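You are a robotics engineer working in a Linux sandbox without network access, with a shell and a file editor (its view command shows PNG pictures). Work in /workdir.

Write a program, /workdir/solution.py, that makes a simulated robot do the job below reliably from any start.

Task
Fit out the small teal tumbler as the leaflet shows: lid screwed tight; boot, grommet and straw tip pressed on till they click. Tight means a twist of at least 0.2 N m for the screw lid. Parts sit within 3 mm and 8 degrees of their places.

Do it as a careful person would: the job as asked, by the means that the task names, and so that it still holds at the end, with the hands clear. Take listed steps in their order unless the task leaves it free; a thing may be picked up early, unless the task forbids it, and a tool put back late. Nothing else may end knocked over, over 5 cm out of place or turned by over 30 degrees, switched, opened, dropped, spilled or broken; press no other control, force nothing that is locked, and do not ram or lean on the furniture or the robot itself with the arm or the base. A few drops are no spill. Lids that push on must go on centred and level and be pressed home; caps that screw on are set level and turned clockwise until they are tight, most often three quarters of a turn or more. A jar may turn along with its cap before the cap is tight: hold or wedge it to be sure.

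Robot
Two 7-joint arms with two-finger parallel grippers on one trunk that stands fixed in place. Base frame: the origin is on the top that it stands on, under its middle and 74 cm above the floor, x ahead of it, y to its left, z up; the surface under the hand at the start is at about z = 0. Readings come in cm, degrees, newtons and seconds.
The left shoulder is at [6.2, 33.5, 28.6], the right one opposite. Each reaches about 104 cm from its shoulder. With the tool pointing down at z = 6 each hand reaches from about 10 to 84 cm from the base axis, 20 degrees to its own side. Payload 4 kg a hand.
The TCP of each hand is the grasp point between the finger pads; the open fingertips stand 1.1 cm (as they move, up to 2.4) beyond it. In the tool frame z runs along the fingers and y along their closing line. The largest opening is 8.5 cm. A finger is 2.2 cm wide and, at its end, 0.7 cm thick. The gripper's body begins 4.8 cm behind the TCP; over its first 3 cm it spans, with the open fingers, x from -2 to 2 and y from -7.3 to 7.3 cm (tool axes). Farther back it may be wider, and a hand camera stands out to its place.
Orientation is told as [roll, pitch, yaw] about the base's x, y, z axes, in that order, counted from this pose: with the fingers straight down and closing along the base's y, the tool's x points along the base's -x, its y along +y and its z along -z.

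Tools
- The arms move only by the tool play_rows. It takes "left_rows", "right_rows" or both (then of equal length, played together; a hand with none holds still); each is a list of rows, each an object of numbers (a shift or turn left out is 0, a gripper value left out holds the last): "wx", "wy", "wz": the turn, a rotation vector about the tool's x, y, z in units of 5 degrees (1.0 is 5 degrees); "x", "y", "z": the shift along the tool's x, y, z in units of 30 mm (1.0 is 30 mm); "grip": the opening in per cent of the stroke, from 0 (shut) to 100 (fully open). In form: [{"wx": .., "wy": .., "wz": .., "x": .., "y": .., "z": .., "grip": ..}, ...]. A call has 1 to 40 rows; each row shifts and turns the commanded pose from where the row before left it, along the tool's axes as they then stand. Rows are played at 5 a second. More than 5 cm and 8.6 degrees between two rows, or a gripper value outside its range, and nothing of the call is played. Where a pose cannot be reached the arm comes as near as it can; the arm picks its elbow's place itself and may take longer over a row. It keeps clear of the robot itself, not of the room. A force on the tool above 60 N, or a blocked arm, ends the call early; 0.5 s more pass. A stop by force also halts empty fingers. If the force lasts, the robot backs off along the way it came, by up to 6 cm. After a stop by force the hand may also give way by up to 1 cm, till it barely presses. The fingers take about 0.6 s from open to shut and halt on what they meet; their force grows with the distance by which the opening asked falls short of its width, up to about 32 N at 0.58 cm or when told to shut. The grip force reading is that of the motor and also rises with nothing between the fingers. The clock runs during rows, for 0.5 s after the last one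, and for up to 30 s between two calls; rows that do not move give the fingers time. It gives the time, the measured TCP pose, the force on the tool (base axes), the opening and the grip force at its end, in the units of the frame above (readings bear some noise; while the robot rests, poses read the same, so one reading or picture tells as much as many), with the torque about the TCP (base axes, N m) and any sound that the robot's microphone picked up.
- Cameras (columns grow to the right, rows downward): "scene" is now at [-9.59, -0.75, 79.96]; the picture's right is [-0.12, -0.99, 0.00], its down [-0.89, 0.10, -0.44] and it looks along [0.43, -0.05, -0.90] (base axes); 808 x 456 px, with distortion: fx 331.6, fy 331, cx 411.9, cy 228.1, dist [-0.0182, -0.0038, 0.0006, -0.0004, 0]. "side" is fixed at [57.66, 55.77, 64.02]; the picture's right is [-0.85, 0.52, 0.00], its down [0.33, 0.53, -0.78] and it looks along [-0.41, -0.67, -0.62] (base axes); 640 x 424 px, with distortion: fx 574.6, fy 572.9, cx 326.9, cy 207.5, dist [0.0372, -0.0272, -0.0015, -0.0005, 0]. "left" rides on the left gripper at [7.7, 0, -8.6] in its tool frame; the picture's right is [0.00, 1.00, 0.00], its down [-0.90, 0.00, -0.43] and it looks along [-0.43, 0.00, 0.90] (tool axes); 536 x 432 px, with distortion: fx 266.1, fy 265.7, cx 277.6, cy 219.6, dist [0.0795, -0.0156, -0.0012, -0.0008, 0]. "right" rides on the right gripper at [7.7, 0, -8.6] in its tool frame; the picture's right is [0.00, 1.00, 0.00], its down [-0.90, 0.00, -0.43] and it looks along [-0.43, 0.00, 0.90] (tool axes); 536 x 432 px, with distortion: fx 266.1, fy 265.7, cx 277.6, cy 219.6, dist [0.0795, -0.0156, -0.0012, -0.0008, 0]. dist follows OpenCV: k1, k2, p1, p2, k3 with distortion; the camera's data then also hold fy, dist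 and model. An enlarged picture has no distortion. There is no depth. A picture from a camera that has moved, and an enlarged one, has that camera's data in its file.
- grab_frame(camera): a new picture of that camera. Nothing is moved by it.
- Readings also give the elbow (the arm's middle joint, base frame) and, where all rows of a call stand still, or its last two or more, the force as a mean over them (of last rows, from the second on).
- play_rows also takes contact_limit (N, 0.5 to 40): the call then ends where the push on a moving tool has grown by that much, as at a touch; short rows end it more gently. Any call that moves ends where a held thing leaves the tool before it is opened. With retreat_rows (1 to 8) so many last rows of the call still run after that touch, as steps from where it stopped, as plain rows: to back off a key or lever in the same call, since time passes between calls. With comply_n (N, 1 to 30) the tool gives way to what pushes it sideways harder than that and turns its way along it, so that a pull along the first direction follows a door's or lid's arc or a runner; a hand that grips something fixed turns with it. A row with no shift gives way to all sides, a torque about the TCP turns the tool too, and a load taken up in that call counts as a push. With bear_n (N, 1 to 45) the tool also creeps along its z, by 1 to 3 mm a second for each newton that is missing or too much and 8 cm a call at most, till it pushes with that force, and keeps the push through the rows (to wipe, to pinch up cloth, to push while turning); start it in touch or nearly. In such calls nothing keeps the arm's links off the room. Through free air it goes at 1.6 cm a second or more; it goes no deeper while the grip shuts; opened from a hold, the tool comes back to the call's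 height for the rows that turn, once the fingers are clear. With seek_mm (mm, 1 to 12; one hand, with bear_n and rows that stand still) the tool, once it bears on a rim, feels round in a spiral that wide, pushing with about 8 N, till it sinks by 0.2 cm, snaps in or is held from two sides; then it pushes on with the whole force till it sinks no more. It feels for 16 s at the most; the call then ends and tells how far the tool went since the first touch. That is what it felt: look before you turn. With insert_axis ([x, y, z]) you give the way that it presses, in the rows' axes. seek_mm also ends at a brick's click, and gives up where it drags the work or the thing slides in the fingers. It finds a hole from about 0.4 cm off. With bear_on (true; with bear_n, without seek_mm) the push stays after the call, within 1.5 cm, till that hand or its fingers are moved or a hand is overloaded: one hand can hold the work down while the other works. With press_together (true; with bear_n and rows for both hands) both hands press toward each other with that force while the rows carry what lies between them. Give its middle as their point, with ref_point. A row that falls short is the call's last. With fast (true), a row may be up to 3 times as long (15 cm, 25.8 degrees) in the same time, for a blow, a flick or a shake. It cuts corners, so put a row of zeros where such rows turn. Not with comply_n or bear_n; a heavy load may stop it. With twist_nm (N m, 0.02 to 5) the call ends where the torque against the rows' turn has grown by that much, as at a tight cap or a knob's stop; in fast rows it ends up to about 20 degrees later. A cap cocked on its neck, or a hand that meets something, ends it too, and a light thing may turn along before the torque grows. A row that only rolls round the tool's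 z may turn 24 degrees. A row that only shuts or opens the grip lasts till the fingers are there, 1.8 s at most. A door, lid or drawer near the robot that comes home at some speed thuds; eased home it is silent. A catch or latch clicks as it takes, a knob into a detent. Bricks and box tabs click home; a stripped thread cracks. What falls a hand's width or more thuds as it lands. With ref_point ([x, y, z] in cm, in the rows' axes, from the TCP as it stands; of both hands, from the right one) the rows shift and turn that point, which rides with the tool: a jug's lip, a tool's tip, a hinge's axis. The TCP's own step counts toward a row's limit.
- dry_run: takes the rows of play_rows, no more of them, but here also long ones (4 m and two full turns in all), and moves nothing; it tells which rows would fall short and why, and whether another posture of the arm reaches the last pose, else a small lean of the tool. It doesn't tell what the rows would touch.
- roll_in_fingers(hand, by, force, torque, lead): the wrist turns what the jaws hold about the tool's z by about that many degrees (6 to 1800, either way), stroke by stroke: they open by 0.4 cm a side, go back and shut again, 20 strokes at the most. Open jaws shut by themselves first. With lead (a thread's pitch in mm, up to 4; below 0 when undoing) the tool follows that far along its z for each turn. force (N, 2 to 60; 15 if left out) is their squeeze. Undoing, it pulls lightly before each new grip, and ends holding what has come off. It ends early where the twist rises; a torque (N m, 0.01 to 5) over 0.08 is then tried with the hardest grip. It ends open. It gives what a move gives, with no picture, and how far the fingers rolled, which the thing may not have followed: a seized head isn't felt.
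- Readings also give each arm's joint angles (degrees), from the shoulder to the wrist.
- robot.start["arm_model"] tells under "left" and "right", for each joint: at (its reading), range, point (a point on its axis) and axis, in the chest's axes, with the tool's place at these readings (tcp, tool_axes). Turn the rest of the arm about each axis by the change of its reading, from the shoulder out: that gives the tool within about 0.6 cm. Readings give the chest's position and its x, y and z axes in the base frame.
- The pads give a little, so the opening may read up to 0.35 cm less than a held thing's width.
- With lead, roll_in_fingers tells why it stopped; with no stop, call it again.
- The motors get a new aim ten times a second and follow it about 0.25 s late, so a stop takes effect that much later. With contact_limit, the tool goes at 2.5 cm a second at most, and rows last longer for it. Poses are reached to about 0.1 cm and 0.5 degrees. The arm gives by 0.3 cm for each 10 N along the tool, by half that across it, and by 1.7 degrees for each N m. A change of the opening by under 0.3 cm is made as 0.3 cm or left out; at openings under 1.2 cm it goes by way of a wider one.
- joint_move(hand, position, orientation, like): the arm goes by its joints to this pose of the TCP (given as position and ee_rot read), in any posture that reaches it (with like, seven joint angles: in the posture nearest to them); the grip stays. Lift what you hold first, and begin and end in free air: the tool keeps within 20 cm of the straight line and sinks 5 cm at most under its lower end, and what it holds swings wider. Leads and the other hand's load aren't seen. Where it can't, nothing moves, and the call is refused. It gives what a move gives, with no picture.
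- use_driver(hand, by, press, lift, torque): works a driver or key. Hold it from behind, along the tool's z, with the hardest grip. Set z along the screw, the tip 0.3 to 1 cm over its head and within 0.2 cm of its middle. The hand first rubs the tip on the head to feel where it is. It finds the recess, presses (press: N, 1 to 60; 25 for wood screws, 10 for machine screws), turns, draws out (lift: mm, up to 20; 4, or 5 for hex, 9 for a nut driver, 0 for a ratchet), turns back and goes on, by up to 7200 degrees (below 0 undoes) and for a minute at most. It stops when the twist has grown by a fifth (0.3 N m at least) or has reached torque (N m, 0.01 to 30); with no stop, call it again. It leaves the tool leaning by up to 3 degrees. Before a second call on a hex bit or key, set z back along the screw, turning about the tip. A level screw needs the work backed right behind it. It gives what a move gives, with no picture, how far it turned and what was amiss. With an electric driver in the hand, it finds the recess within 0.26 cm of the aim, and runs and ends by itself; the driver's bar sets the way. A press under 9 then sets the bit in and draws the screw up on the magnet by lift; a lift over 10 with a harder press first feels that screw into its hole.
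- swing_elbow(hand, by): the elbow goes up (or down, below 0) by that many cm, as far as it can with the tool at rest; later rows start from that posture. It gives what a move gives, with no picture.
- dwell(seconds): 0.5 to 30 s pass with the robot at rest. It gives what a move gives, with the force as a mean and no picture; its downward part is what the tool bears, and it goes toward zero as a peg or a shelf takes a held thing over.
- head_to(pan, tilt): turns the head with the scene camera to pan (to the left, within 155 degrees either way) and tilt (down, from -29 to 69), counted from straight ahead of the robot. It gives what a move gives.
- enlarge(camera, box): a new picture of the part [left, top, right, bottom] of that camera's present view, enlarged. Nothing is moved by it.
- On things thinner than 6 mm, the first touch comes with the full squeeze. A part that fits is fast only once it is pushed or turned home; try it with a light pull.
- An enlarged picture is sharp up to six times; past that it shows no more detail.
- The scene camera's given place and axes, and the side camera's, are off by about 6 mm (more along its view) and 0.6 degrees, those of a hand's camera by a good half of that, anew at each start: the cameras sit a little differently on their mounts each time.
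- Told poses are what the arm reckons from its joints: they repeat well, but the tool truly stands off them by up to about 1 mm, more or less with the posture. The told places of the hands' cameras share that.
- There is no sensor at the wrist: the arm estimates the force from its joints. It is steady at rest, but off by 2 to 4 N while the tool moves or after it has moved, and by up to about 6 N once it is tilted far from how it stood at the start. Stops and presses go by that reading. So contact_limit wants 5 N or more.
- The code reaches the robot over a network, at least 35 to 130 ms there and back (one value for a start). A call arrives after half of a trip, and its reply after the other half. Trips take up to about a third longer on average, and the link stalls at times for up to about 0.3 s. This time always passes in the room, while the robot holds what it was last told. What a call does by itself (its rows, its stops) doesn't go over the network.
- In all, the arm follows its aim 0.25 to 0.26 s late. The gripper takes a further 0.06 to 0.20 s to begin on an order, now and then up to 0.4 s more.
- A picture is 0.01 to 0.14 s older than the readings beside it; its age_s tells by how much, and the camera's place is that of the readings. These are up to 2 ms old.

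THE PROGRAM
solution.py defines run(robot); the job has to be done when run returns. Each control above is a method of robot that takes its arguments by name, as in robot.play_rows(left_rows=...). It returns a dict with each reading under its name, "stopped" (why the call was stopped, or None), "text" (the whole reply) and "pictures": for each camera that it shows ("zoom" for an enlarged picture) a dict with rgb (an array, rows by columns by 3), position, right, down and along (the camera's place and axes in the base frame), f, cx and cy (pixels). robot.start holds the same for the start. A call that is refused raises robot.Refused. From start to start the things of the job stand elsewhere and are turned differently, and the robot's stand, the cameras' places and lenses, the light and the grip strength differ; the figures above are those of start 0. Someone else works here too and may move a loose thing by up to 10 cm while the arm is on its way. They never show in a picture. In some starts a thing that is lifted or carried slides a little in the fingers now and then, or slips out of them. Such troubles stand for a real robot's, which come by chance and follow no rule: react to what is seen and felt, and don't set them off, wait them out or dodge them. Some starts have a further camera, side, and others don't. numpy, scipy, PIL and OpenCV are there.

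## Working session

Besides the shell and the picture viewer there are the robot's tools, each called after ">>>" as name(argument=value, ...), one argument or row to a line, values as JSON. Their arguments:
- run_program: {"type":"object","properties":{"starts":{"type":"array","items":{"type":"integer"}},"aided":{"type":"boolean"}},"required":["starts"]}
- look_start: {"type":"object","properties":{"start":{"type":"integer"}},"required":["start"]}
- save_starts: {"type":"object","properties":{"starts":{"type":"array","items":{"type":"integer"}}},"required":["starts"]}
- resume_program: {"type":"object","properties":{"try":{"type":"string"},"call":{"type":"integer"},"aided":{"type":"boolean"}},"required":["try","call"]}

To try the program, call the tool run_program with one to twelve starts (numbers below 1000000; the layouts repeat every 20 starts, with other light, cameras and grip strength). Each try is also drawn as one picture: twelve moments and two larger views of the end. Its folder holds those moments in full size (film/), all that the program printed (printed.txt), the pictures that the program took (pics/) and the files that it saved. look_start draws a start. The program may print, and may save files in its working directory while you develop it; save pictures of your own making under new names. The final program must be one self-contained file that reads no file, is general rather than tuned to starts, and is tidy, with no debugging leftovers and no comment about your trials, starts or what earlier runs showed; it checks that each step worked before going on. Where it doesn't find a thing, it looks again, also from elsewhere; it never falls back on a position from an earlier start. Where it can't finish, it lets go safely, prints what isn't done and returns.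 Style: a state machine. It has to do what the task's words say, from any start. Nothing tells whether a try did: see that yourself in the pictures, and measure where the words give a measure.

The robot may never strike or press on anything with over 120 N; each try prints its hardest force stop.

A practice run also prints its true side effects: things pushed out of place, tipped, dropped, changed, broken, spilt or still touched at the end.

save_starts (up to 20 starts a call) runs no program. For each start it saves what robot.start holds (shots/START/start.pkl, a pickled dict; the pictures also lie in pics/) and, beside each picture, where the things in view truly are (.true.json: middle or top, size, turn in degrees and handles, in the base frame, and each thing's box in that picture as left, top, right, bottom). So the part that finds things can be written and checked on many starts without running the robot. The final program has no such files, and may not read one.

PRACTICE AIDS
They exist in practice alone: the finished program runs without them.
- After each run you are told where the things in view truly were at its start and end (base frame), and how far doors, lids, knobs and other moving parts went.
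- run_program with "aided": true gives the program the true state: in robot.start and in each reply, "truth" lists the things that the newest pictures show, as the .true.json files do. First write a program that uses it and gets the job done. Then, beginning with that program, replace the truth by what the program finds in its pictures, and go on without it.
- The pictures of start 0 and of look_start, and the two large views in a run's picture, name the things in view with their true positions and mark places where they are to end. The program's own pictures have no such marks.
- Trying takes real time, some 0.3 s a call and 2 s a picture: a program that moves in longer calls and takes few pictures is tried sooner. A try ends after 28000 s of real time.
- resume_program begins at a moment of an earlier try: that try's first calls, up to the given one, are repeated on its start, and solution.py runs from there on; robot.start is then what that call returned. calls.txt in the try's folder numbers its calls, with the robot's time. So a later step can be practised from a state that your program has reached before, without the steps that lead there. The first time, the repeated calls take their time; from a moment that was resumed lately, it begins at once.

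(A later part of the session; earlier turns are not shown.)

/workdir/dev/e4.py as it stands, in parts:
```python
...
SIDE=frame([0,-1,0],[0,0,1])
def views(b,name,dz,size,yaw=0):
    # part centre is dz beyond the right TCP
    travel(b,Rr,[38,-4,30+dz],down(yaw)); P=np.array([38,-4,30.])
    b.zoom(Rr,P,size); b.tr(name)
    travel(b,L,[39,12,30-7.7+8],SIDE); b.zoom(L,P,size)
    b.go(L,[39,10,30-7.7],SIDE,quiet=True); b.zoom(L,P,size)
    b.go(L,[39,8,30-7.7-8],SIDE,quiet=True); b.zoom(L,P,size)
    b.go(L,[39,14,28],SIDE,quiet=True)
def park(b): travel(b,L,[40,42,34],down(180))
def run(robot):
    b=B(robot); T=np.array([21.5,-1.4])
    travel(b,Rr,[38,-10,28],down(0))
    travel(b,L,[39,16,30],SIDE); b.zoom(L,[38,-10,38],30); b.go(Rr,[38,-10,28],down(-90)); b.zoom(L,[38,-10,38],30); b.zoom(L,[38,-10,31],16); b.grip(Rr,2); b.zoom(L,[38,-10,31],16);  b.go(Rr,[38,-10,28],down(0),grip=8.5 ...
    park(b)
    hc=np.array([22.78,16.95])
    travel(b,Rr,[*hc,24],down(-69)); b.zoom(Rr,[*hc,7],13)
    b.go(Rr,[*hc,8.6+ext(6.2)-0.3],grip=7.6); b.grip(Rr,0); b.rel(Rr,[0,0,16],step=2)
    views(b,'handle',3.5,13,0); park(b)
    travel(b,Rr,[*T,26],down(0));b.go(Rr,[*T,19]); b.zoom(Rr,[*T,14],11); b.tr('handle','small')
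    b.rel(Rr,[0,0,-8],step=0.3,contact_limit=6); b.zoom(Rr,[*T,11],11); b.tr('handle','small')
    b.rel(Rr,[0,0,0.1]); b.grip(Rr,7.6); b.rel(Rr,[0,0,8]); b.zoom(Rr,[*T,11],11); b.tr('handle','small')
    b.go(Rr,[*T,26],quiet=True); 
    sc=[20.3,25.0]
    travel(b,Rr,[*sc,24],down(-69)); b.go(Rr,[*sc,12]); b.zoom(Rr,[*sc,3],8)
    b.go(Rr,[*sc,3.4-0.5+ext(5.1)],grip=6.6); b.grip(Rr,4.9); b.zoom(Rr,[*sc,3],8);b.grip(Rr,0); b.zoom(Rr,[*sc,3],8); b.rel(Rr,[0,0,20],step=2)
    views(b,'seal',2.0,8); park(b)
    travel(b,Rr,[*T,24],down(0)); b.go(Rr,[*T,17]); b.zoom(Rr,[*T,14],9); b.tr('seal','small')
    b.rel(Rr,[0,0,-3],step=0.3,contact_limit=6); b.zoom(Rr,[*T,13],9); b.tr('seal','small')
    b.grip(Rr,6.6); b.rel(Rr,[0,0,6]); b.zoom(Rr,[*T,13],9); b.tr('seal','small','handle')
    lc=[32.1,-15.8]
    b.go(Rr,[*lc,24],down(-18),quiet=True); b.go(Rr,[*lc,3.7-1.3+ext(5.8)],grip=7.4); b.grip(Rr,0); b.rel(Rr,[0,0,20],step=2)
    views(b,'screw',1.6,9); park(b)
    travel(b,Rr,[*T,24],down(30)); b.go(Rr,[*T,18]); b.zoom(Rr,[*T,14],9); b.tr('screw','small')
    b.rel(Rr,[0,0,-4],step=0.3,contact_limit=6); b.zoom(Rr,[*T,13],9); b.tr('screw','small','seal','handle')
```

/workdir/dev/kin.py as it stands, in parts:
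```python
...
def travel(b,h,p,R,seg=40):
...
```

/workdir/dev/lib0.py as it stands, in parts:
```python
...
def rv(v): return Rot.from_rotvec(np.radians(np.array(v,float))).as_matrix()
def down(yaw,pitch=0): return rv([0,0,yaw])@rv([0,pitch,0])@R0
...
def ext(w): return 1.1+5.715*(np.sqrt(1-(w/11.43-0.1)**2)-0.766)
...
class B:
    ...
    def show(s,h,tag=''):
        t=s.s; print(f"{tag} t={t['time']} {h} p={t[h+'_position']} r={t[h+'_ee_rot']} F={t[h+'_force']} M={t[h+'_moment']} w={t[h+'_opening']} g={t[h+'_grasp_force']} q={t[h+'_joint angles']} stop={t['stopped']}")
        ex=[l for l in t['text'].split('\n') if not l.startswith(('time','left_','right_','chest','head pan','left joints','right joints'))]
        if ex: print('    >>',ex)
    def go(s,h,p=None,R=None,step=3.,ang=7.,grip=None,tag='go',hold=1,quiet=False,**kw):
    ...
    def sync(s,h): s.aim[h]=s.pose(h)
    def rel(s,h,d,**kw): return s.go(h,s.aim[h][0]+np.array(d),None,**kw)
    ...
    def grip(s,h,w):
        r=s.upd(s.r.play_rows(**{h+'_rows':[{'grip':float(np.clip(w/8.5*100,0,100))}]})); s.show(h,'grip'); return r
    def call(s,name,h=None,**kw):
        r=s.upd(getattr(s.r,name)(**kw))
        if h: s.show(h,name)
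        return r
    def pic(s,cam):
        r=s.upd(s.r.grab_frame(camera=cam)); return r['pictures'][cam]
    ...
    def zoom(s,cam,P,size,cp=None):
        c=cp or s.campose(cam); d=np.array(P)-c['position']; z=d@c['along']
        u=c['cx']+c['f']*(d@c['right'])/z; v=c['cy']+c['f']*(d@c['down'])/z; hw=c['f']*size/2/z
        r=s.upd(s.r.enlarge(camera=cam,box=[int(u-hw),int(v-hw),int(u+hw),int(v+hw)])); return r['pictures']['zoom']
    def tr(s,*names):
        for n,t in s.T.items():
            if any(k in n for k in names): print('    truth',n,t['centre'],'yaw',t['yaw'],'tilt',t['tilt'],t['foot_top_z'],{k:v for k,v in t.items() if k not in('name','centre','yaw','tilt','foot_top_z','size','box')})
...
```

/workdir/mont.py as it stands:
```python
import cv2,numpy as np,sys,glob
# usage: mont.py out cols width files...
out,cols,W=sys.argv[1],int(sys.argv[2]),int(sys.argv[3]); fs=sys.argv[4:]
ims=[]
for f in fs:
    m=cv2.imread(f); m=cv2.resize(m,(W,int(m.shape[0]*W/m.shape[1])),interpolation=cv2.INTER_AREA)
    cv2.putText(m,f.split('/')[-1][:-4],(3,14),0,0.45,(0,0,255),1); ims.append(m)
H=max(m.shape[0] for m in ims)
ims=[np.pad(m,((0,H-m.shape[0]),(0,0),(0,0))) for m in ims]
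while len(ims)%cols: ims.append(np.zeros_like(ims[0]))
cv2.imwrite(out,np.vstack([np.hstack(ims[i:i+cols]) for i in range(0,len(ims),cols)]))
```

```bash
cd /workdir; python3 - <<'EOF'
s=open('dev/lib0.py').read()
s=s.replace("box=[int(u-hw),int(v-hw),int(u+hw),int(v+hw)]","box=[int(max(0,u-hw)),int(max(0,v-hw)),int(min(535,u+hw)),int(min(431,v+hw))]")
s="import warnings; warnings.simplefilter('ignore')\n"+s
open('dev/lib0.py','w').write(s)
s=open('dev/e4.py').read()
a=s.index("    travel(b,L,[39,12"); e=s.index("def park")
s=s[:a]+"""    travel(b,L,[39,10,30-7.7+8],SIDE); b.zoom(L,P,size)
    b.go(L,[39,9,30-7.7],SIDE,quiet=True); b.zoom(L,P,size)
    Rt=rv([40,0,0])@down(yaw); b.go(Rr,P-dz*Rt[:,2],Rt,quiet=True); b.zoom(L,P,size)
    b.go(Rr,[38,-4,30+dz],down(yaw),quiet=True)
    b.go(L,[39,14,28],SIDE,quiet=True)
"""+s[e:]
s=s.replace("travel(b,Rr,[38,-10,28],down(0))","travel(b,Rr,[38,-10,22],down(0))").replace("b.zoom(L,[38,-10,38],30)","b.zoom(L,[38,-10,30],26)").replace("[38,-10,28]","[38,-10,22]").replace("[38,-10,31],16","[38,-10,25],16")
open('dev/e4.py','w').write(s)
EOF
cat dev/lib0.py dev/kin.py dev/e4.py > solution.py
```

```text
(no output)
```

>>> resume_program(
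  try="005_start0",
  call=40,
  aided=true,
)

```text
start 0: the program ran to its end; ended at 272 s after 127 calls; force stops 0; side effects: kt seal is still touched; kt lid is still touched; picture: runs/008_start0/film.png
truly, at the start (base frame, cm): silicone boot middle [21.5, -1.5, 1.3], turned -82.0 degrees; ring handle middle [23.3, 15.6, 5.9], turned -69.0 degrees; seal ring middle [20.3, 25.0, 2.9], turned -69.0 degrees; drinking straw middle [32.9, -24.4, 9.1], turned -108.0 degrees; daisy topper middle [23.8, -16.8, 3.2], turned -108.0 degrees; small teal tumbler middle [35.5, 17.6, 4.6], turned -57.0 degrees; screw lid middle [32.1, -15.8, 2.8], turned -73.0 degrees; straw grommet middle [25.4, -11.6, 2.0], turned -108.0 degrees; straw tip middle [22.1, -22.1, 3.9], turned -108.0 degrees; tumbler leaflet middle [54.3, -0.3, 13.3], turned -91.0 degrees; cup parts board middle [27.6, 21.1, 4.6], turned -69.0 degrees; lid parts board middle [29.5, -18.6, 1.7], turned -108.0 degrees
truly, at the end (base frame, cm): silicone boot middle [21.1, -1.4, 1.3], turned -79.0 degrees; ring handle middle [22.5, -1.3, 8.4], turned 3.0 degrees; seal ring middle [22.6, -4.2, 15.7], turned 35.0 degrees; drinking straw middle [32.9, -24.4, 9.1], turned -108.0 degrees; daisy topper middle [23.8, -16.8, 3.2], turned -108.0 degrees; small teal tumbler middle [21.1, -1.4, 6.8], turned 93.0 degrees; screw lid middle [21.6, -1.0, 14.0], turned -30.0 degrees; straw grommet middle [25.4, -11.6, 2.0], turned -108.0 degrees; straw tip middle [22.1, -22.1, 3.9], turned -108.0 degrees; lid parts board middle [29.5, -18.6, 1.7], turned -108.0 degrees; cup parts board middle [27.6, 21.1, 4.6], turned -69.0 degrees; tumbler leaflet middle [54.3, -0.3, 13.3], turned -91.0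 degrees; mica tub middle [62.5, 55.0, 3.5], turned -104.0 degrees; mica tub middle [60.5, 63.0, 3.5], turned -106.0 degrees
1.39, 21.04] r=[0.0, -0.1, 0.2] F=[-0.3, -0.9, -2.4] M=[0.16, 0.12, -0.1] w=6.6 g=0.1 q=[14.4, 27.2, -68.3, 110.0, 28.7, 62.4, 85.7] stop=None
    truth ring handle [22.5, -1.3, 8.4] yaw 3.0 tilt 0 [5.1, 11.7] {}
    truth seal ring [21.2, -3.2, 19.1] yaw -1.0 tilt 6 [18.3, 19.9] {}
    truth small teal tumbler [21.1, -1.4, 6.8] yaw 93.0 tilt 0 [0.4, 13.1] {}
go t=224.4 right p=[31.55, -15.87, 4.47] r=[0.1, 0.7, -18.1] F=[-1.2, -3.3, 17.4] M=[0.3, -0.28, 0.03] w=8.16 g=15.2 q=[1.9, 38.1, -43.1, 130.4, 52.7, 31.2, 75.1] stop=None
grip t=230.0 right p=[31.77, -15.37, 4.75] r=[1.2, 0.6, -17.7] F=[0.3, 1.4, 22.7] M=[0.56, -0.46, 0.02] w=6.71 g=32.1 q=[1.4, 37.8, -43.6, 130.4, 52.8, 30.5, 75.6] stop=None
go t=232.8 right p=[31.9, -15.79, 23.82] r=[-0.3, 1.2, -18.0] F=[-1.1, -1.4, -1.5] M=[0.27, -0.14, -0.13] w=6.71 g=31.8 q=[-27.0, 20.5, -76.1, 112.4, 20.9, 64.8, 104.3] stop=None
travel right n=1 dt=2.4 dev=0.2 cost=0.00 q=[ 10.  24. -49.  83.  18.  81. 121.] err=[-0.03  0.05 -0.07]
    truth screw lid [38.4, -3.6, 29.5] yaw -58.0 tilt 1 [28.5, 30.5] {}
travel left n=5 dt=12.3 dev=2.3 cost=0.30 q=[-37.  45. -32. 126. -72.  72. 161.] err=[ 0.    0.04 -0.05]
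travel left n=5 dt=12.3 dev=3.1 cost=0.03 q=[-73.  21. -80.  93.  21.  84.  -9.] err=[-0.01 -0.01  0.01]
travel right n=1 dt=1.8 dev=0.2 cost=0.01 q=[ 12.  25. -72. 107.  26.  67. 117.] err=[-0.01  0.   -0.04]
go t=269.8 right p=[21.48, -1.43, 17.97] r=[0.1, 0.1, 30.1] F=[-0.5, 0.2, -1.2] M=[-0.04, 0.0, -0.06] w=6.68 g=31.7 q=[16.9, 30.0, -65.9, 113.3, 32.5, 57.9, 111.9] stop=None
    truth small teal tumbler [21.1, -1.4, 6.8] yaw 93.0 tilt 0 [0.4, 13.1] {}
    truth screw lid [21.5, -1.0, 15.9] yaw -30.0 tilt 1 [14.9, 16.9] {}
go t=272.2 right p=[21.54, -1.36, 16.01] r=[0.0, 0.1, 30.1] F=[0.0, -0.8, -0.8] M=[0.13, 0.07, -0.04] w=6.68 g=31.8 q=[18.8, 31.8, -63.5, 115.0, 35.0, 55.1, 109.8] stop=stopped in row 9 (right hand): the force on the tool changed by as much as was asked; the commanded pose now lies on the row's line, as far along as the tool got
    >> ["stopped in row 9 (right hand): the force on the tool changed by as much as was asked; the commanded pose now lies on the row's line, as far along as the tool got"]
    truth ring handle [22.5, -1.3, 8.4] yaw 3.0 tilt 0 [5.1, 11.7] {}
    truth seal ring [22.6, -4.2, 15.7] yaw 35.0 tilt 86 [12.9, 18.4] {}
    truth small teal tumbler [21.1, -1.4, 6.8] yaw 93.0 tilt 0 [0.4, 13.1] {}
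    truth screw lid [21.6, -1.0, 14.0] yaw -30.0 tilt 4 [12.8, 15.2] {}
```

```bash
cd /workdir; grep -v '^travel\|>>' runs/008_start0/printed.txt | sed 's/q=\[.*\] stop/stop/' | cut -c1-170 | head -40;  d=runs/008_start0/pics; python3 mont.py w/a.png 4 420 $(ls $d/*zoom.png | head -20);  python3 mont.py w/b.png 4 420 $(ls $d/*zoom.png | tail -n +21)
```

```text
go t=75.4 right p=[38.03, -10.01, 21.97] r=[-0.1, -0.1, -90.0] F=[-0.1, -1.5, 0.0] M=[0.3, 0.05, -0.03] w=8.48 g=0.1 stop=None
grip t=77.1 right p=[38.03, -10.02, 21.97] r=[-0.1, -0.1, -89.9] F=[-0.2, -1.7, 0.1] M=[0.32, 0.03, 0.0] w=1.95 g=0.1 stop=None
go t=80.5 right p=[37.98, -9.99, 22.02] r=[0.3, 0.0, -0.1] F=[-0.6, -0.8, -2.2] M=[0.19, 0.08, 0.03] w=8.53 g=0.0 stop=None
go t=101.8 right p=[22.71, 16.94, 10.1] r=[-0.2, -0.2, -68.7] F=[-0.5, -0.7, -0.4] M=[0.22, 0.04, -0.05] w=7.59 g=0.0 stop=None
grip t=103.5 right p=[22.73, 16.94, 10.13] r=[-0.1, -0.1, -69.1] F=[0.0, -1.2, -0.7] M=[0.27, 0.1, -0.03] w=6.16 g=31.6 stop=None
go t=105.9 right p=[22.77, 16.91, 26.13] r=[-0.1, 0.0, -69.0] F=[-1.4, -1.1, -0.6] M=[0.25, -0.1, -0.05] w=6.16 g=31.6 stop=None
    truth ring handle [39.5, -4.1, 29.3] yaw 0.0 tilt 0 [25.9, 32.6] {}
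go t=148.5 right p=[21.53, -1.42, 19.01] r=[0.0, 0.1, -0.3] F=[0.1, -0.9, 0.1] M=[0.22, 0.09, 0.1] w=6.16 g=31.3 stop=None
    truth ring handle [23.0, -1.4, 14.8] yaw 0.0 tilt 0 [11.5, 18.1] {}
    truth small teal tumbler [21.5, -1.4, 6.8] yaw 90.0 tilt 0 [0.4, 13.1] {}
go t=153.9 right p=[21.48, -1.37, 12.64] r=[-0.1, 0.1, -0.3] F=[-0.7, -1.0, 0.1] M=[0.17, -0.02, 0.01] w=6.16 g=31.8 stop=stopped in row 24 (right hand): the force on the
    truth ring handle [23.0, -1.4, 8.4] yaw 0.0 tilt 0 [5.1, 11.7] {}
    truth small teal tumbler [21.5, -1.4, 6.8] yaw 90.0 tilt 0 [0.4, 13.1] {}
go t=154.9 right p=[21.51, -1.38, 12.76] r=[0.0, 0.1, -0.3] F=[0.0, -0.8, -1.3] M=[0.18, 0.09, 0.02] w=6.16 g=32.4 stop=None
grip t=156.1 right p=[21.5, -1.38, 12.75] r=[0.0, 0.1, 0.2] F=[0.0, -0.9, -1.0] M=[0.25, 0.05, 0.0] w=7.59 g=0.0 stop=None
go t=157.5 right p=[21.47, -1.38, 20.79] r=[0.0, 0.1, 0.2] F=[-0.5, -0.9, -1.3] M=[0.18, 0.05, -0.06] w=7.59 g=0.1 stop=None
    truth ring handle [22.9, -1.4, 8.5] yaw 0.0 tilt 2 [5.0, 11.9] {}
    truth small teal tumbler [21.5, -1.4, 6.8] yaw 90.0 tilt 0 [0.4, 13.1] {}
go t=165.2 right p=[20.32, 25.0, 12.01] r=[0.2, 0.0, -69.0] F=[-0.9, 0.1, 0.1] M=[0.12, -0.07, -0.06] w=7.59 g=0.0 stop=None
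go t=166.7 right p=[20.29, 24.96, 4.94] r=[0.2, -0.1, -69.0] F=[-0.8, -0.4, -0.4] M=[0.11, 0.03, 0.04] w=6.6 g=0.0 stop=None
grip t=167.6 right p=[20.3, 24.95, 4.93] r=[0.2, 0.0, -69.0] F=[-0.8, -0.5, -0.2] M=[0.14, 0.03, 0.04] w=4.91 g=0.7 stop=None
grip t=168.9 right p=[20.29, 25.03, 5.19] r=[0.2, 0.1, -68.9] F=[-1.0, -2.3, 4.5] M=[0.21, 0.12, -0.09] w=2.39 g=31.4 stop=None
go t=171.8 right p=[20.27, 24.96, 24.93] r=[0.2, 0.0, -68.9] F=[0.1, -1.3, -0.9] M=[0.29, 0.12, -0.02] w=2.39 g=31.9 stop=None
    truth seal ring [38.0, -4.0, 29.7] yaw 0.0 tilt 0 [29.3, 30.2] {}
go t=214.5 right p=[21.49, -1.39, 17.02] r=[0.0, 0.0, 0.2] F=[-0.5, -0.2, -0.7] M=[0.12, -0.02, 0.04] w=2.39 g=31.6 stop=None
    truth seal ring [21.4, -1.4, 14.8] yaw 0.0 tilt 0 [14.3, 15.2] {}
    truth small teal tumbler [21.5, -1.4, 6.8] yaw 90.0 tilt 0 [0.4, 13.1] {}
go t=216.8 right p=[21.92, -1.34, 15.34] r=[0.0, -1.2, -0.2] F=[6.6, -2.6, 4.8] M=[0.62, -1.05, -0.18] w=4.11 g=32.3 stop=stopped in row 9 (right hand): the force on the 
    truth seal ring [21.1, -1.2, 13.1] yaw -2.0 tilt 2 [12.6, 13.7] {}
    truth small teal tumbler [21.1, -1.5, 6.8] yaw 90.0 tilt 1 [0.4, 13.2] {}
grip t=219.0 right p=[21.61, -1.12, 15.44] r=[0.4, -0.6, 0.2] F=[-1.0, -1.4, -0.9] M=[0.32, -0.08, -0.03] w=6.6 g=0.0 stop=None
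go t=220.2 right p=[21.6, -1.39, 21.04] r=[0.0, -0.1, 0.2] F=[-0.3, -0.9, -2.4] M=[0.16, 0.12, -0.1] w=6.6 g=0.1 stop=None
    truth ring handle [22.5, -1.3, 8.4] yaw 3.0 tilt 0 [5.1, 11.7] {}
    truth seal ring [21.2, -3.2, 19.1] yaw -1.0 tilt 6 [18.3, 19.9] {}
    truth small teal tumbler [21.1, -1.4, 6.8] yaw 93.0 tilt 0 [0.4, 13.1] {}
go t=224.4 right p=[31.55, -15.87, 4.47] r=[0.1, 0.7, -18.1] F=[-1.2, -3.3, 17.4] M=[0.3, -0.28, 0.03] w=8.16 g=15.2 stop=None
grip t=230.0 right p=[31.77, -15.37, 4.75] r=[1.2, 0.6, -17.7] F=[0.3, 1.4, 22.7] M=[0.56, -0.46, 0.02] w=6.71 g=32.1 stop=None
go t=232.8 right p=[31.9, -15.79, 23.82] r=[-0.3, 1.2, -18.0] F=[-1.1, -1.4, -1.5] M=[0.27, -0.14, -0.13] w=6.71 g=31.8 stop=None
    truth screw lid [38.4, -3.6, 29.5] yaw -58.0 tilt 1 [28.5, 30.5] {}
go t=269.8 right p=[21.48, -1.43, 17.97] r=[0.1, 0.1, 30.1] F=[-0.5, 0.2, -1.2] M=[-0.04, 0.0, -0.06] w=6.68 g=31.7 stop=None
```

View /workdir/w/a.png

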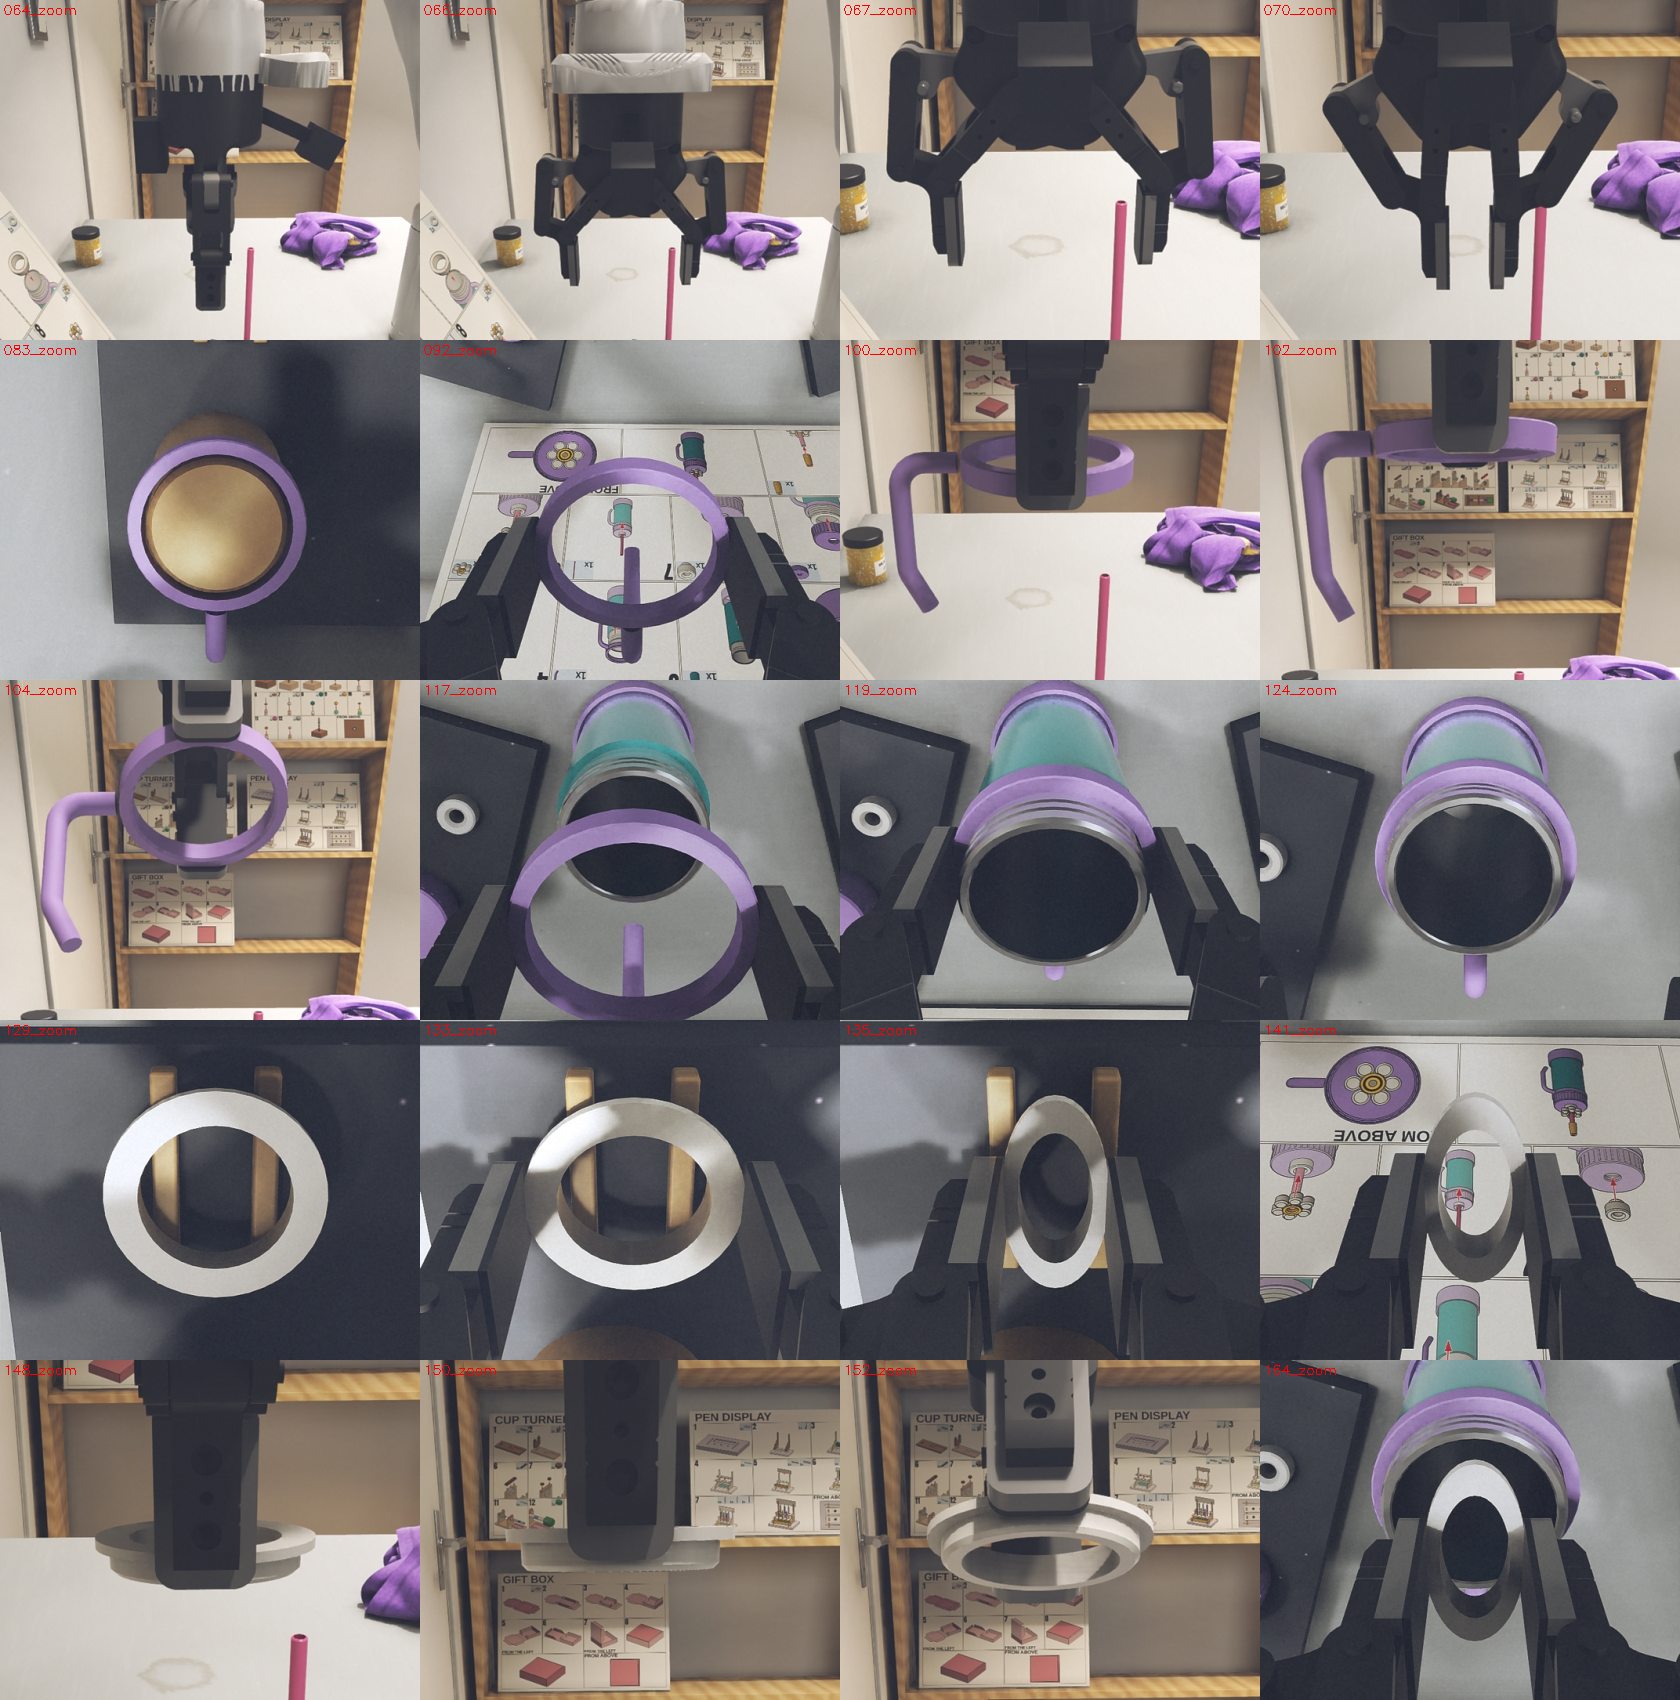

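```bash
cd /workdir; grep -n " 16[0-9]\.[0-9] s" runs/008_start0/calls.txt; python3 - <<'EOF'
s=open('dev/e4.py').read()
open('dev/ecommon.py','w').write(s[:s.index('def run')])
EOF
cat > dev/e5.py <<'EOF'
def run(robot):
    b=B(robot); T=np.array([21.5,-1.4]); b.show(Rr)
    sc=np.array([20.3,25.0,0]); R=down(-69); off=1.95
    b.go(Rr,sc+R[:,1]*off+[0,0,9],R,grip=2.4)
    b.go(Rr,sc+R[:,1]*off+[0,0,3.35-0.5+ext(1.2)],R); b.zoom(Rr,sc+[0,0,3],8); b.grip(Rr,0); b.zoom(Rr,sc+[0,0,3],8); b.rel(Rr,[0,0,20],step=2)
    R=down(0); P=np.array([*T,0])+R[:,1]*off
    travel(b,Rr,P+[0,0,24],R); b.go(Rr,P+[0,0,17]); b.zoom(Rr,[*T,14],9); b.tr('seal','small')
    b.rel(Rr,[0,0,-3],step=0.3,contact_limit=6); b.zoom(Rr,[*T,13],9); b.tr('seal','small')
    b.rel(Rr,[0,0,0.1]); b.grip(Rr,2.4); b.rel(Rr,[0,0,6]); b.zoom(Rr,[*T,13],9); b.tr('seal','small','handle')
    lc=[32.1,-15.8]
    b.go(Rr,[*lc,24],down(-18),quiet=True,grip=7.4); b.go(Rr,[*lc,3.7-1.3+ext(5.8)]); b.grip(Rr,0); b.rel(Rr,[0,0,20],step=2)
    views(b,'screw',1.6,9); park(b)
    travel(b,Rr,[*T,24],down(45)); b.go(Rr,[*T,18]); b.zoom(Rr,[*T,14],9); b.tr('screw','small')
    b.rel(Rr,[0,0,-4],step=0.3,contact_limit=6); b.zoom(Rr,[*T,13],9); b.tr('screw','small','seal','handle')
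EOF
cat dev/lib0.py dev/kin.py dev/ecommon.py dev/e5.py > solution.py
```

```text
101:101 161.2 s joint_move
102:102 163.6 s joint_move
103:103 165.2 s play_rows
104:104 165.3 s enlarge
105:105 166.7 s play_rows
106:106 167.6 s play_rows
107:107 167.7 s enlarge
108:108 168.9 s play_rows
109:109 169.0 s enlarge
```

>>> resume_program(
  try="008_start0",
  call=104,
  aided=true,
)

```text
start 0: the program ran to its end; ended at 232 s after 44 calls; force stops 0; side effects: kt lid is still touched; picture: runs/009_start0/film.png
truly, at the start (base frame, cm): silicone boot middle [21.5, -1.5, 1.3], turned -82.0 degrees; ring handle middle [23.3, 15.6, 5.9], turned -69.0 degrees; seal ring middle [20.3, 25.0, 2.9], turned -69.0 degrees; drinking straw middle [32.9, -24.4, 9.1], turned -108.0 degrees; daisy topper middle [23.8, -16.8, 3.2], turned -108.0 degrees; small teal tumbler middle [35.5, 17.6, 4.6], turned -57.0 degrees; screw lid middle [32.1, -15.8, 2.8], turned -73.0 degrees; straw grommet middle [25.4, -11.6, 2.0], turned -108.0 degrees; straw tip middle [22.1, -22.1, 3.9], turned -108.0 degrees; tumbler leaflet middle [54.3, -0.3, 13.3], turned -91.0 degrees; cup parts board middle [27.6, 21.1, 4.6], turned -69.0 degrees; lid parts board middle [29.5, -18.6, 1.7], turned -108.0 degrees
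truly, at the end (base frame, cm): silicone boot middle [21.3, -1.5, 1.3], turned -82.0 degrees; ring handle middle [22.9, -1.3, 8.5], turned 0.0 degrees; seal ring middle [21.5, -1.3, 13.0], turned 0.0 degrees; drinking straw middle [32.9, -24.4, 9.1], turned -108.0 degrees; daisy topper middle [23.8, -16.8, 3.2], turned -108.0 degrees; small teal tumbler middle [21.4, -1.4, 6.8], turned 90.0 degrees; screw lid middle [21.4, -1.3, 13.4], turned -10.0 degrees; straw grommet middle [25.4, -11.6, 2.0], turned -108.0 degrees; straw tip middle [22.1, -22.1, 3.9], turned -108.0 degrees; lid parts board middle [29.5, -18.6, 1.7], turned -108.0 degrees; cup parts board middle [27.6, 21.1, 4.6], turned -69.0 degrees; tumbler leaflet middle [54.3, -0.3, 13.3], turned -91.0 degrees; mica tub middle [62.5, 55.0, 3.5], turned -104.0 degrees; mica tub middle [60.5, 63.0, 3.5], turned -106.0 degrees
55, 0.57, 21.37] r=[0.3, -0.1, 0.1] F=[0.4, 0.2, -1.7] M=[-0.07, 0.07, -0.09] w=2.39 g=0.1 q=[19.0, 27.7, -64.8, 107.0, 28.1, 63.1, 85.7] stop=None
    truth ring handle [23.0, -1.4, 8.4] yaw 0.0 tilt 0 [5.1, 11.7] {}
    truth seal ring [21.5, -1.4, 12.9] yaw 0.0 tilt 0 [12.5, 13.4] {}
    truth small teal tumbler [21.5, -1.4, 6.8] yaw 90.0 tilt 0 [0.4, 13.1] {}
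go t=187.8 right p=[32.04, -15.9, 4.41] r=[-0.2, -0.1, -18.3] F=[0.1, -1.2, 0.2] M=[0.14, 0.11, 0.15] w=7.44 g=0.0 q=[4.2, 37.1, -39.9, 130.1, 51.3, 30.0, 76.5] stop=None
grip t=189.4 right p=[32.05, -15.91, 4.42] r=[-0.2, -0.2, -18.3] F=[-0.1, -1.2, 0.6] M=[0.14, 0.1, 0.17] w=5.95 g=32.1 q=[4.2, 37.0, -39.9, 130.1, 51.3, 30.0, 76.5] stop=None
go t=192.2 right p=[32.06, -15.84, 24.44] r=[-0.2, -0.2, -18.3] F=[-0.4, 0.1, 0.0] M=[0.0, -0.03, -0.04] w=5.95 g=32.0 q=[-25.9, 16.1, -71.9, 112.3, 17.3, 63.7, 108.5] stop=None
travel right n=1 dt=2.4 dev=0.4 cost=0.00 q=[ 10.  24. -49.  83.  18.  81. 121.] err=[-0.01  0.04  0.02]
    truth screw lid [38.0, -4.0, 29.9] yaw -55.0 tilt 0 [29.0, 30.9] {}
travel left n=5 dt=12.3 dev=1.9 cost=0.30 q=[-37.  45. -32. 126. -72.  72. 161.] err=[ 0.03 -0.05 -0.02]
travel left n=5 dt=12.3 dev=3.3 cost=0.03 q=[-73.  21. -80.  93.  21.  84.  -9.] err=[0.01 0.02 0.04]
travel right n=1 dt=1.9 dev=0.4 cost=0.01 q=[ 12.  25. -72. 107.  26.  67. 132.] err=[-0.01 -0.01  0.01]
go t=229.2 right p=[21.45, -1.4, 17.98] r=[0.0, 0.2, 45.1] F=[-0.1, -0.8, -0.4] M=[0.14, 0.01, -0.04] w=5.95 g=31.8 q=[16.9, 30.4, -66.2, 113.1, 32.8, 58.4, 126.5] stop=None
    truth small teal tumbler [21.5, -1.4, 6.8] yaw 90.0 tilt 0 [0.4, 13.1] {}
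    truth screw lid [21.5, -1.4, 16.3] yaw -10.0 tilt 0 [15.3, 17.3] {}
go t=232.3 right p=[21.46, -1.32, 15.06] r=[-0.1, 0.1, 45.1] F=[-1.1, -2.1, 1.1] M=[0.16, -0.09, 0.16] w=5.95 g=31.3 q=[20.0, 32.9, -62.7, 115.7, 36.6, 54.0, 123.1] stop=stopped in row 12 (right hand): the force on the tool changed by as much as was asked; the commanded pose now lies on the row's line, as far along as the tool got
    >> ["stopped in row 12 (right hand): the force on the tool changed by as much as was asked; the commanded pose now lies on the row's line, as far along as the tool got"]
    truth ring handle [22.9, -1.3, 8.5] yaw 0.0 tilt 1 [5.1, 11.9] {}
    truth seal ring [21.5, -1.3, 13.0] yaw 0.0 tilt 1 [12.5, 13.5] {}
    truth small teal tumbler [21.4, -1.4, 6.8] yaw 90.0 tilt 1 [0.4, 13.2] {}
    truth screw lid [21.4, -1.3, 13.4] yaw -10.0 tilt 1 [12.4, 14.4] {}
```

```bash
cd /workdir; cat > show.sh <<'EOF'
#!/bin/bash
grep -v '^travel\|>> ."stopped' $1/printed.txt | sed 's/q=\[.*\] stop/stop/; s/stop=None//' | cut -c1-${2:-190}
EOF
chmod +x show.sh; ./show.sh runs/009_start0 | head -24; d=runs/009_start0/pics; python3 mont.py w/a.png 4 420 $(ls $d/*zoom.png | tail -n 11)
```

```text
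 t=165.3 right p=[20.35, 25.0, 12.01] r=[0.2, 0.0, -69.0] F=[-0.9, 0.2, 0.3] M=[0.09, -0.07, -0.07] w=7.59 g=0.1 
    >> ['3.95 times; it has an f, cx and cy of its own']
go t=166.5 right p=[22.13, 25.73, 8.96] r=[-0.2, 0.0, -68.9] F=[0.1, -1.0, -0.9] M=[0.17, 0.1, 0.01] w=2.39 g=0.1 
go t=167.6 right p=[22.01, 25.71, 5.26] r=[-0.1, 0.0, -68.9] F=[-1.4, -1.4, -1.3] M=[0.23, -0.13, -0.01] w=2.39 g=0.0 
grip t=168.9 right p=[22.01, 25.7, 5.24] r=[-0.1, 0.0, -68.9] F=[-1.3, -1.3, -1.3] M=[0.22, -0.11, -0.02] w=1.09 g=31.6 
go t=171.8 right p=[22.13, 25.7, 25.24] r=[-0.1, 0.0, -68.9] F=[0.6, -1.6, -1.1] M=[0.35, 0.16, 0.0] w=1.09 g=31.9 
go t=177.8 right p=[21.46, 0.48, 17.01] r=[0.0, 0.0, 0.1] F=[-0.4, -1.4, -0.8] M=[0.15, 0.11, 0.12] w=1.09 g=31.8 
    truth seal ring [21.5, -1.5, 14.9] yaw 0.0 tilt 4 [14.3, 15.5] {}
    truth small teal tumbler [21.5, -1.4, 6.8] yaw 90.0 tilt 0 [0.4, 13.1] {}
go t=180.1 right p=[21.47, 0.61, 15.24] r=[0.3, 0.0, 0.2] F=[-0.3, 0.0, 0.7] M=[0.13, 0.02, 0.0] w=1.09 g=31.5 stop=stopped in row 8 (right hand): the force on the tool changed by as much as
    truth seal ring [21.5, -1.4, 13.1] yaw 0.0 tilt 3 [12.5, 13.6] {}
    truth small teal tumbler [21.5, -1.4, 6.8] yaw 90.0 tilt 0 [0.4, 13.1] {}
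go t=181.2 right p=[21.47, 0.52, 15.35] r=[0.2, 0.0, 0.1] F=[-0.3, -1.2, -0.4] M=[0.27, 0.15, -0.07] w=1.09 g=31.5 
grip t=182.2 right p=[21.47, 0.52, 15.34] r=[0.2, 0.0, 0.1] F=[-0.2, -1.6, -0.2] M=[0.26, 0.16, -0.06] w=2.37 g=0.0 
go t=183.3 right p=[21.55, 0.57, 21.37] r=[0.3, -0.1, 0.1] F=[0.4, 0.2, -1.7] M=[-0.07, 0.07, -0.09] w=2.39 g=0.1 
    truth ring handle [23.0, -1.4, 8.4] yaw 0.0 tilt 0 [5.1, 11.7] {}
    truth seal ring [21.5, -1.4, 12.9] yaw 0.0 tilt 0 [12.5, 13.4] {}
    truth small teal tumbler [21.5, -1.4, 6.8] yaw 90.0 tilt 0 [0.4, 13.1] {}
go t=187.8 right p=[32.04, -15.9, 4.41] r=[-0.2, -0.1, -18.3] F=[0.1, -1.2, 0.2] M=[0.14, 0.11, 0.15] w=7.44 g=0.0 
grip t=189.4 right p=[32.05, -15.91, 4.42] r=[-0.2, -0.2, -18.3] F=[-0.1, -1.2, 0.6] M=[0.14, 0.1, 0.17] w=5.95 g=32.1 
go t=192.2 right p=[32.06, -15.84, 24.44] r=[-0.2, -0.2, -18.3] F=[-0.4, 0.1, 0.0] M=[0.0, -0.03, -0.04] w=5.95 g=32.0 
    truth screw lid [38.0, -4.0, 29.9] yaw -55.0 tilt 0 [29.0, 30.9] {}
go t=229.2 right p=[21.45, -1.4, 17.98] r=[0.0, 0.2, 45.1] F=[-0.1, -0.8, -0.4] M=[0.14, 0.01, -0.04] w=5.95 g=31.8 
    truth small teal tumbler [21.5, -1.4, 6.8] yaw 90.0 tilt 0 [0.4, 13.1] {}
```

View /workdir/w/a.png

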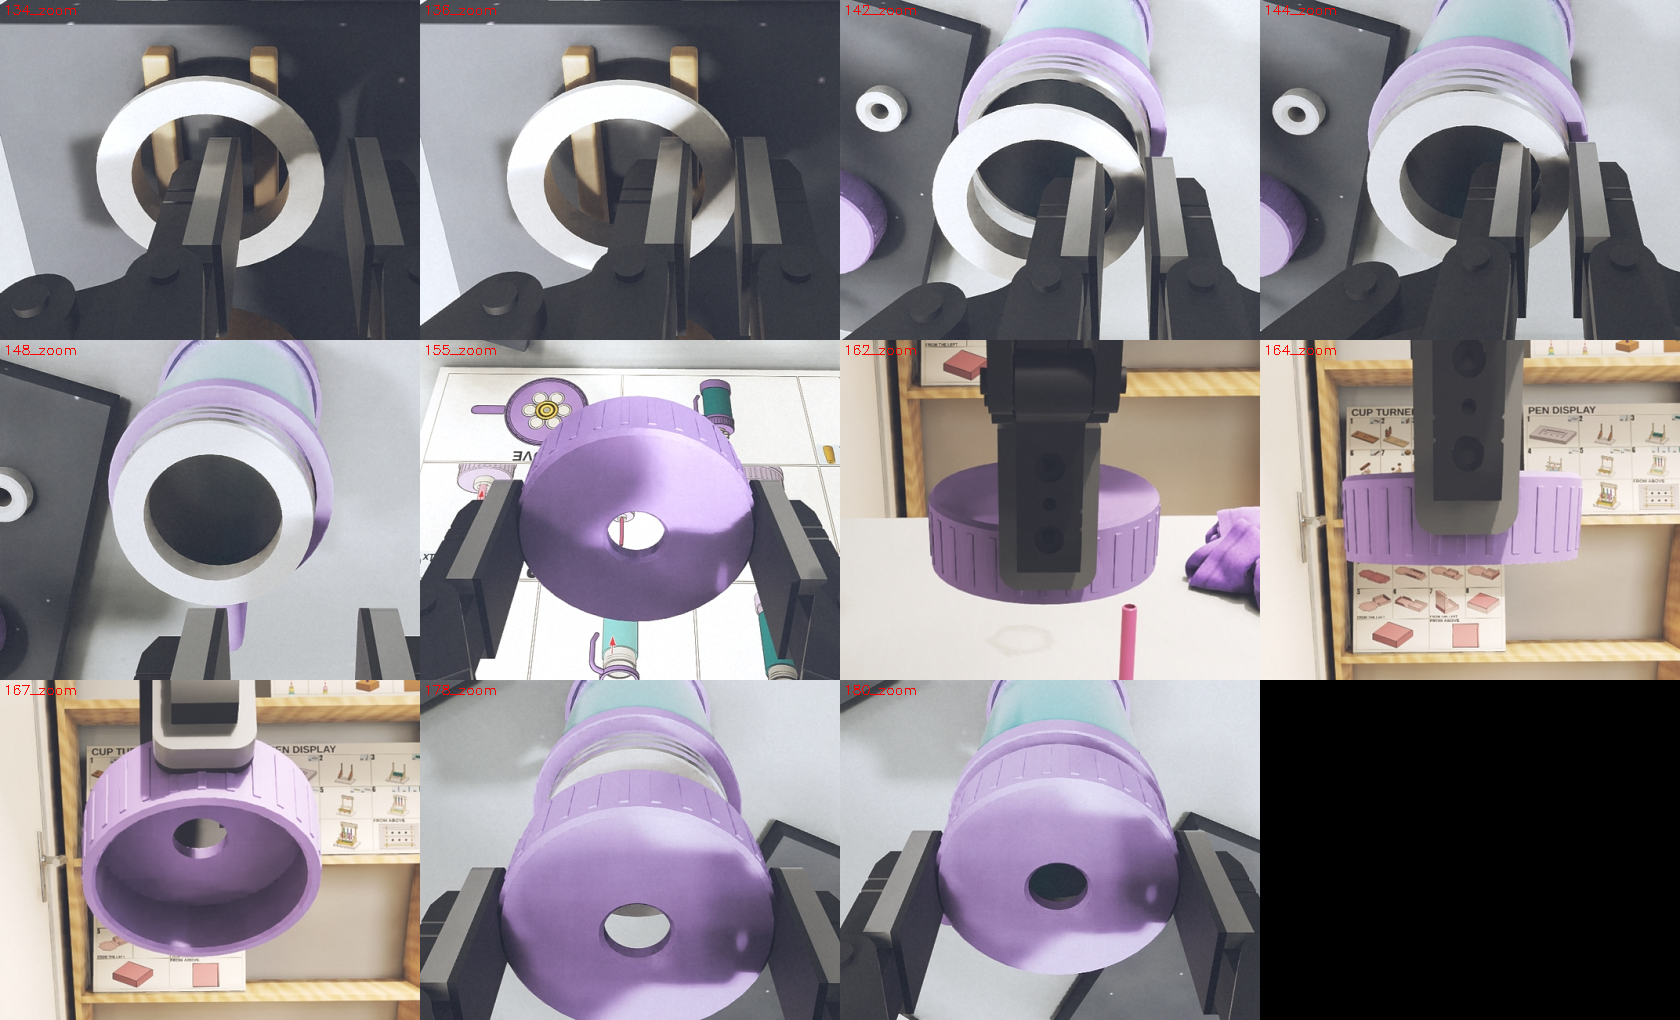

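```bash
cd /workdir; tail -2 runs/009_start0/calls.txt; cat > dev/e6.py <<'EOF'
def run(robot):
    b=B(robot); T=np.array([21.5,-1.4])
    def turn(deg,**kw):
        n=int(np.ceil(abs(deg)/6)); r=b.call('play_rows',Rr,right_rows=[{'wz':deg/n/5}]*n,**kw); b.sync(Rr); return r
    for i in range(7):
        r=turn(40,bear_n=8,twist_nm=0.6); b.pic(Rr); b.tr('screw','small')
        if r['stopped']: break
EOF
cat dev/lib0.py dev/kin.py dev/ecommon.py dev/e6.py > solution.py
```

```text
147 232.3 s play_rows
148 232.4 s enlarge
```

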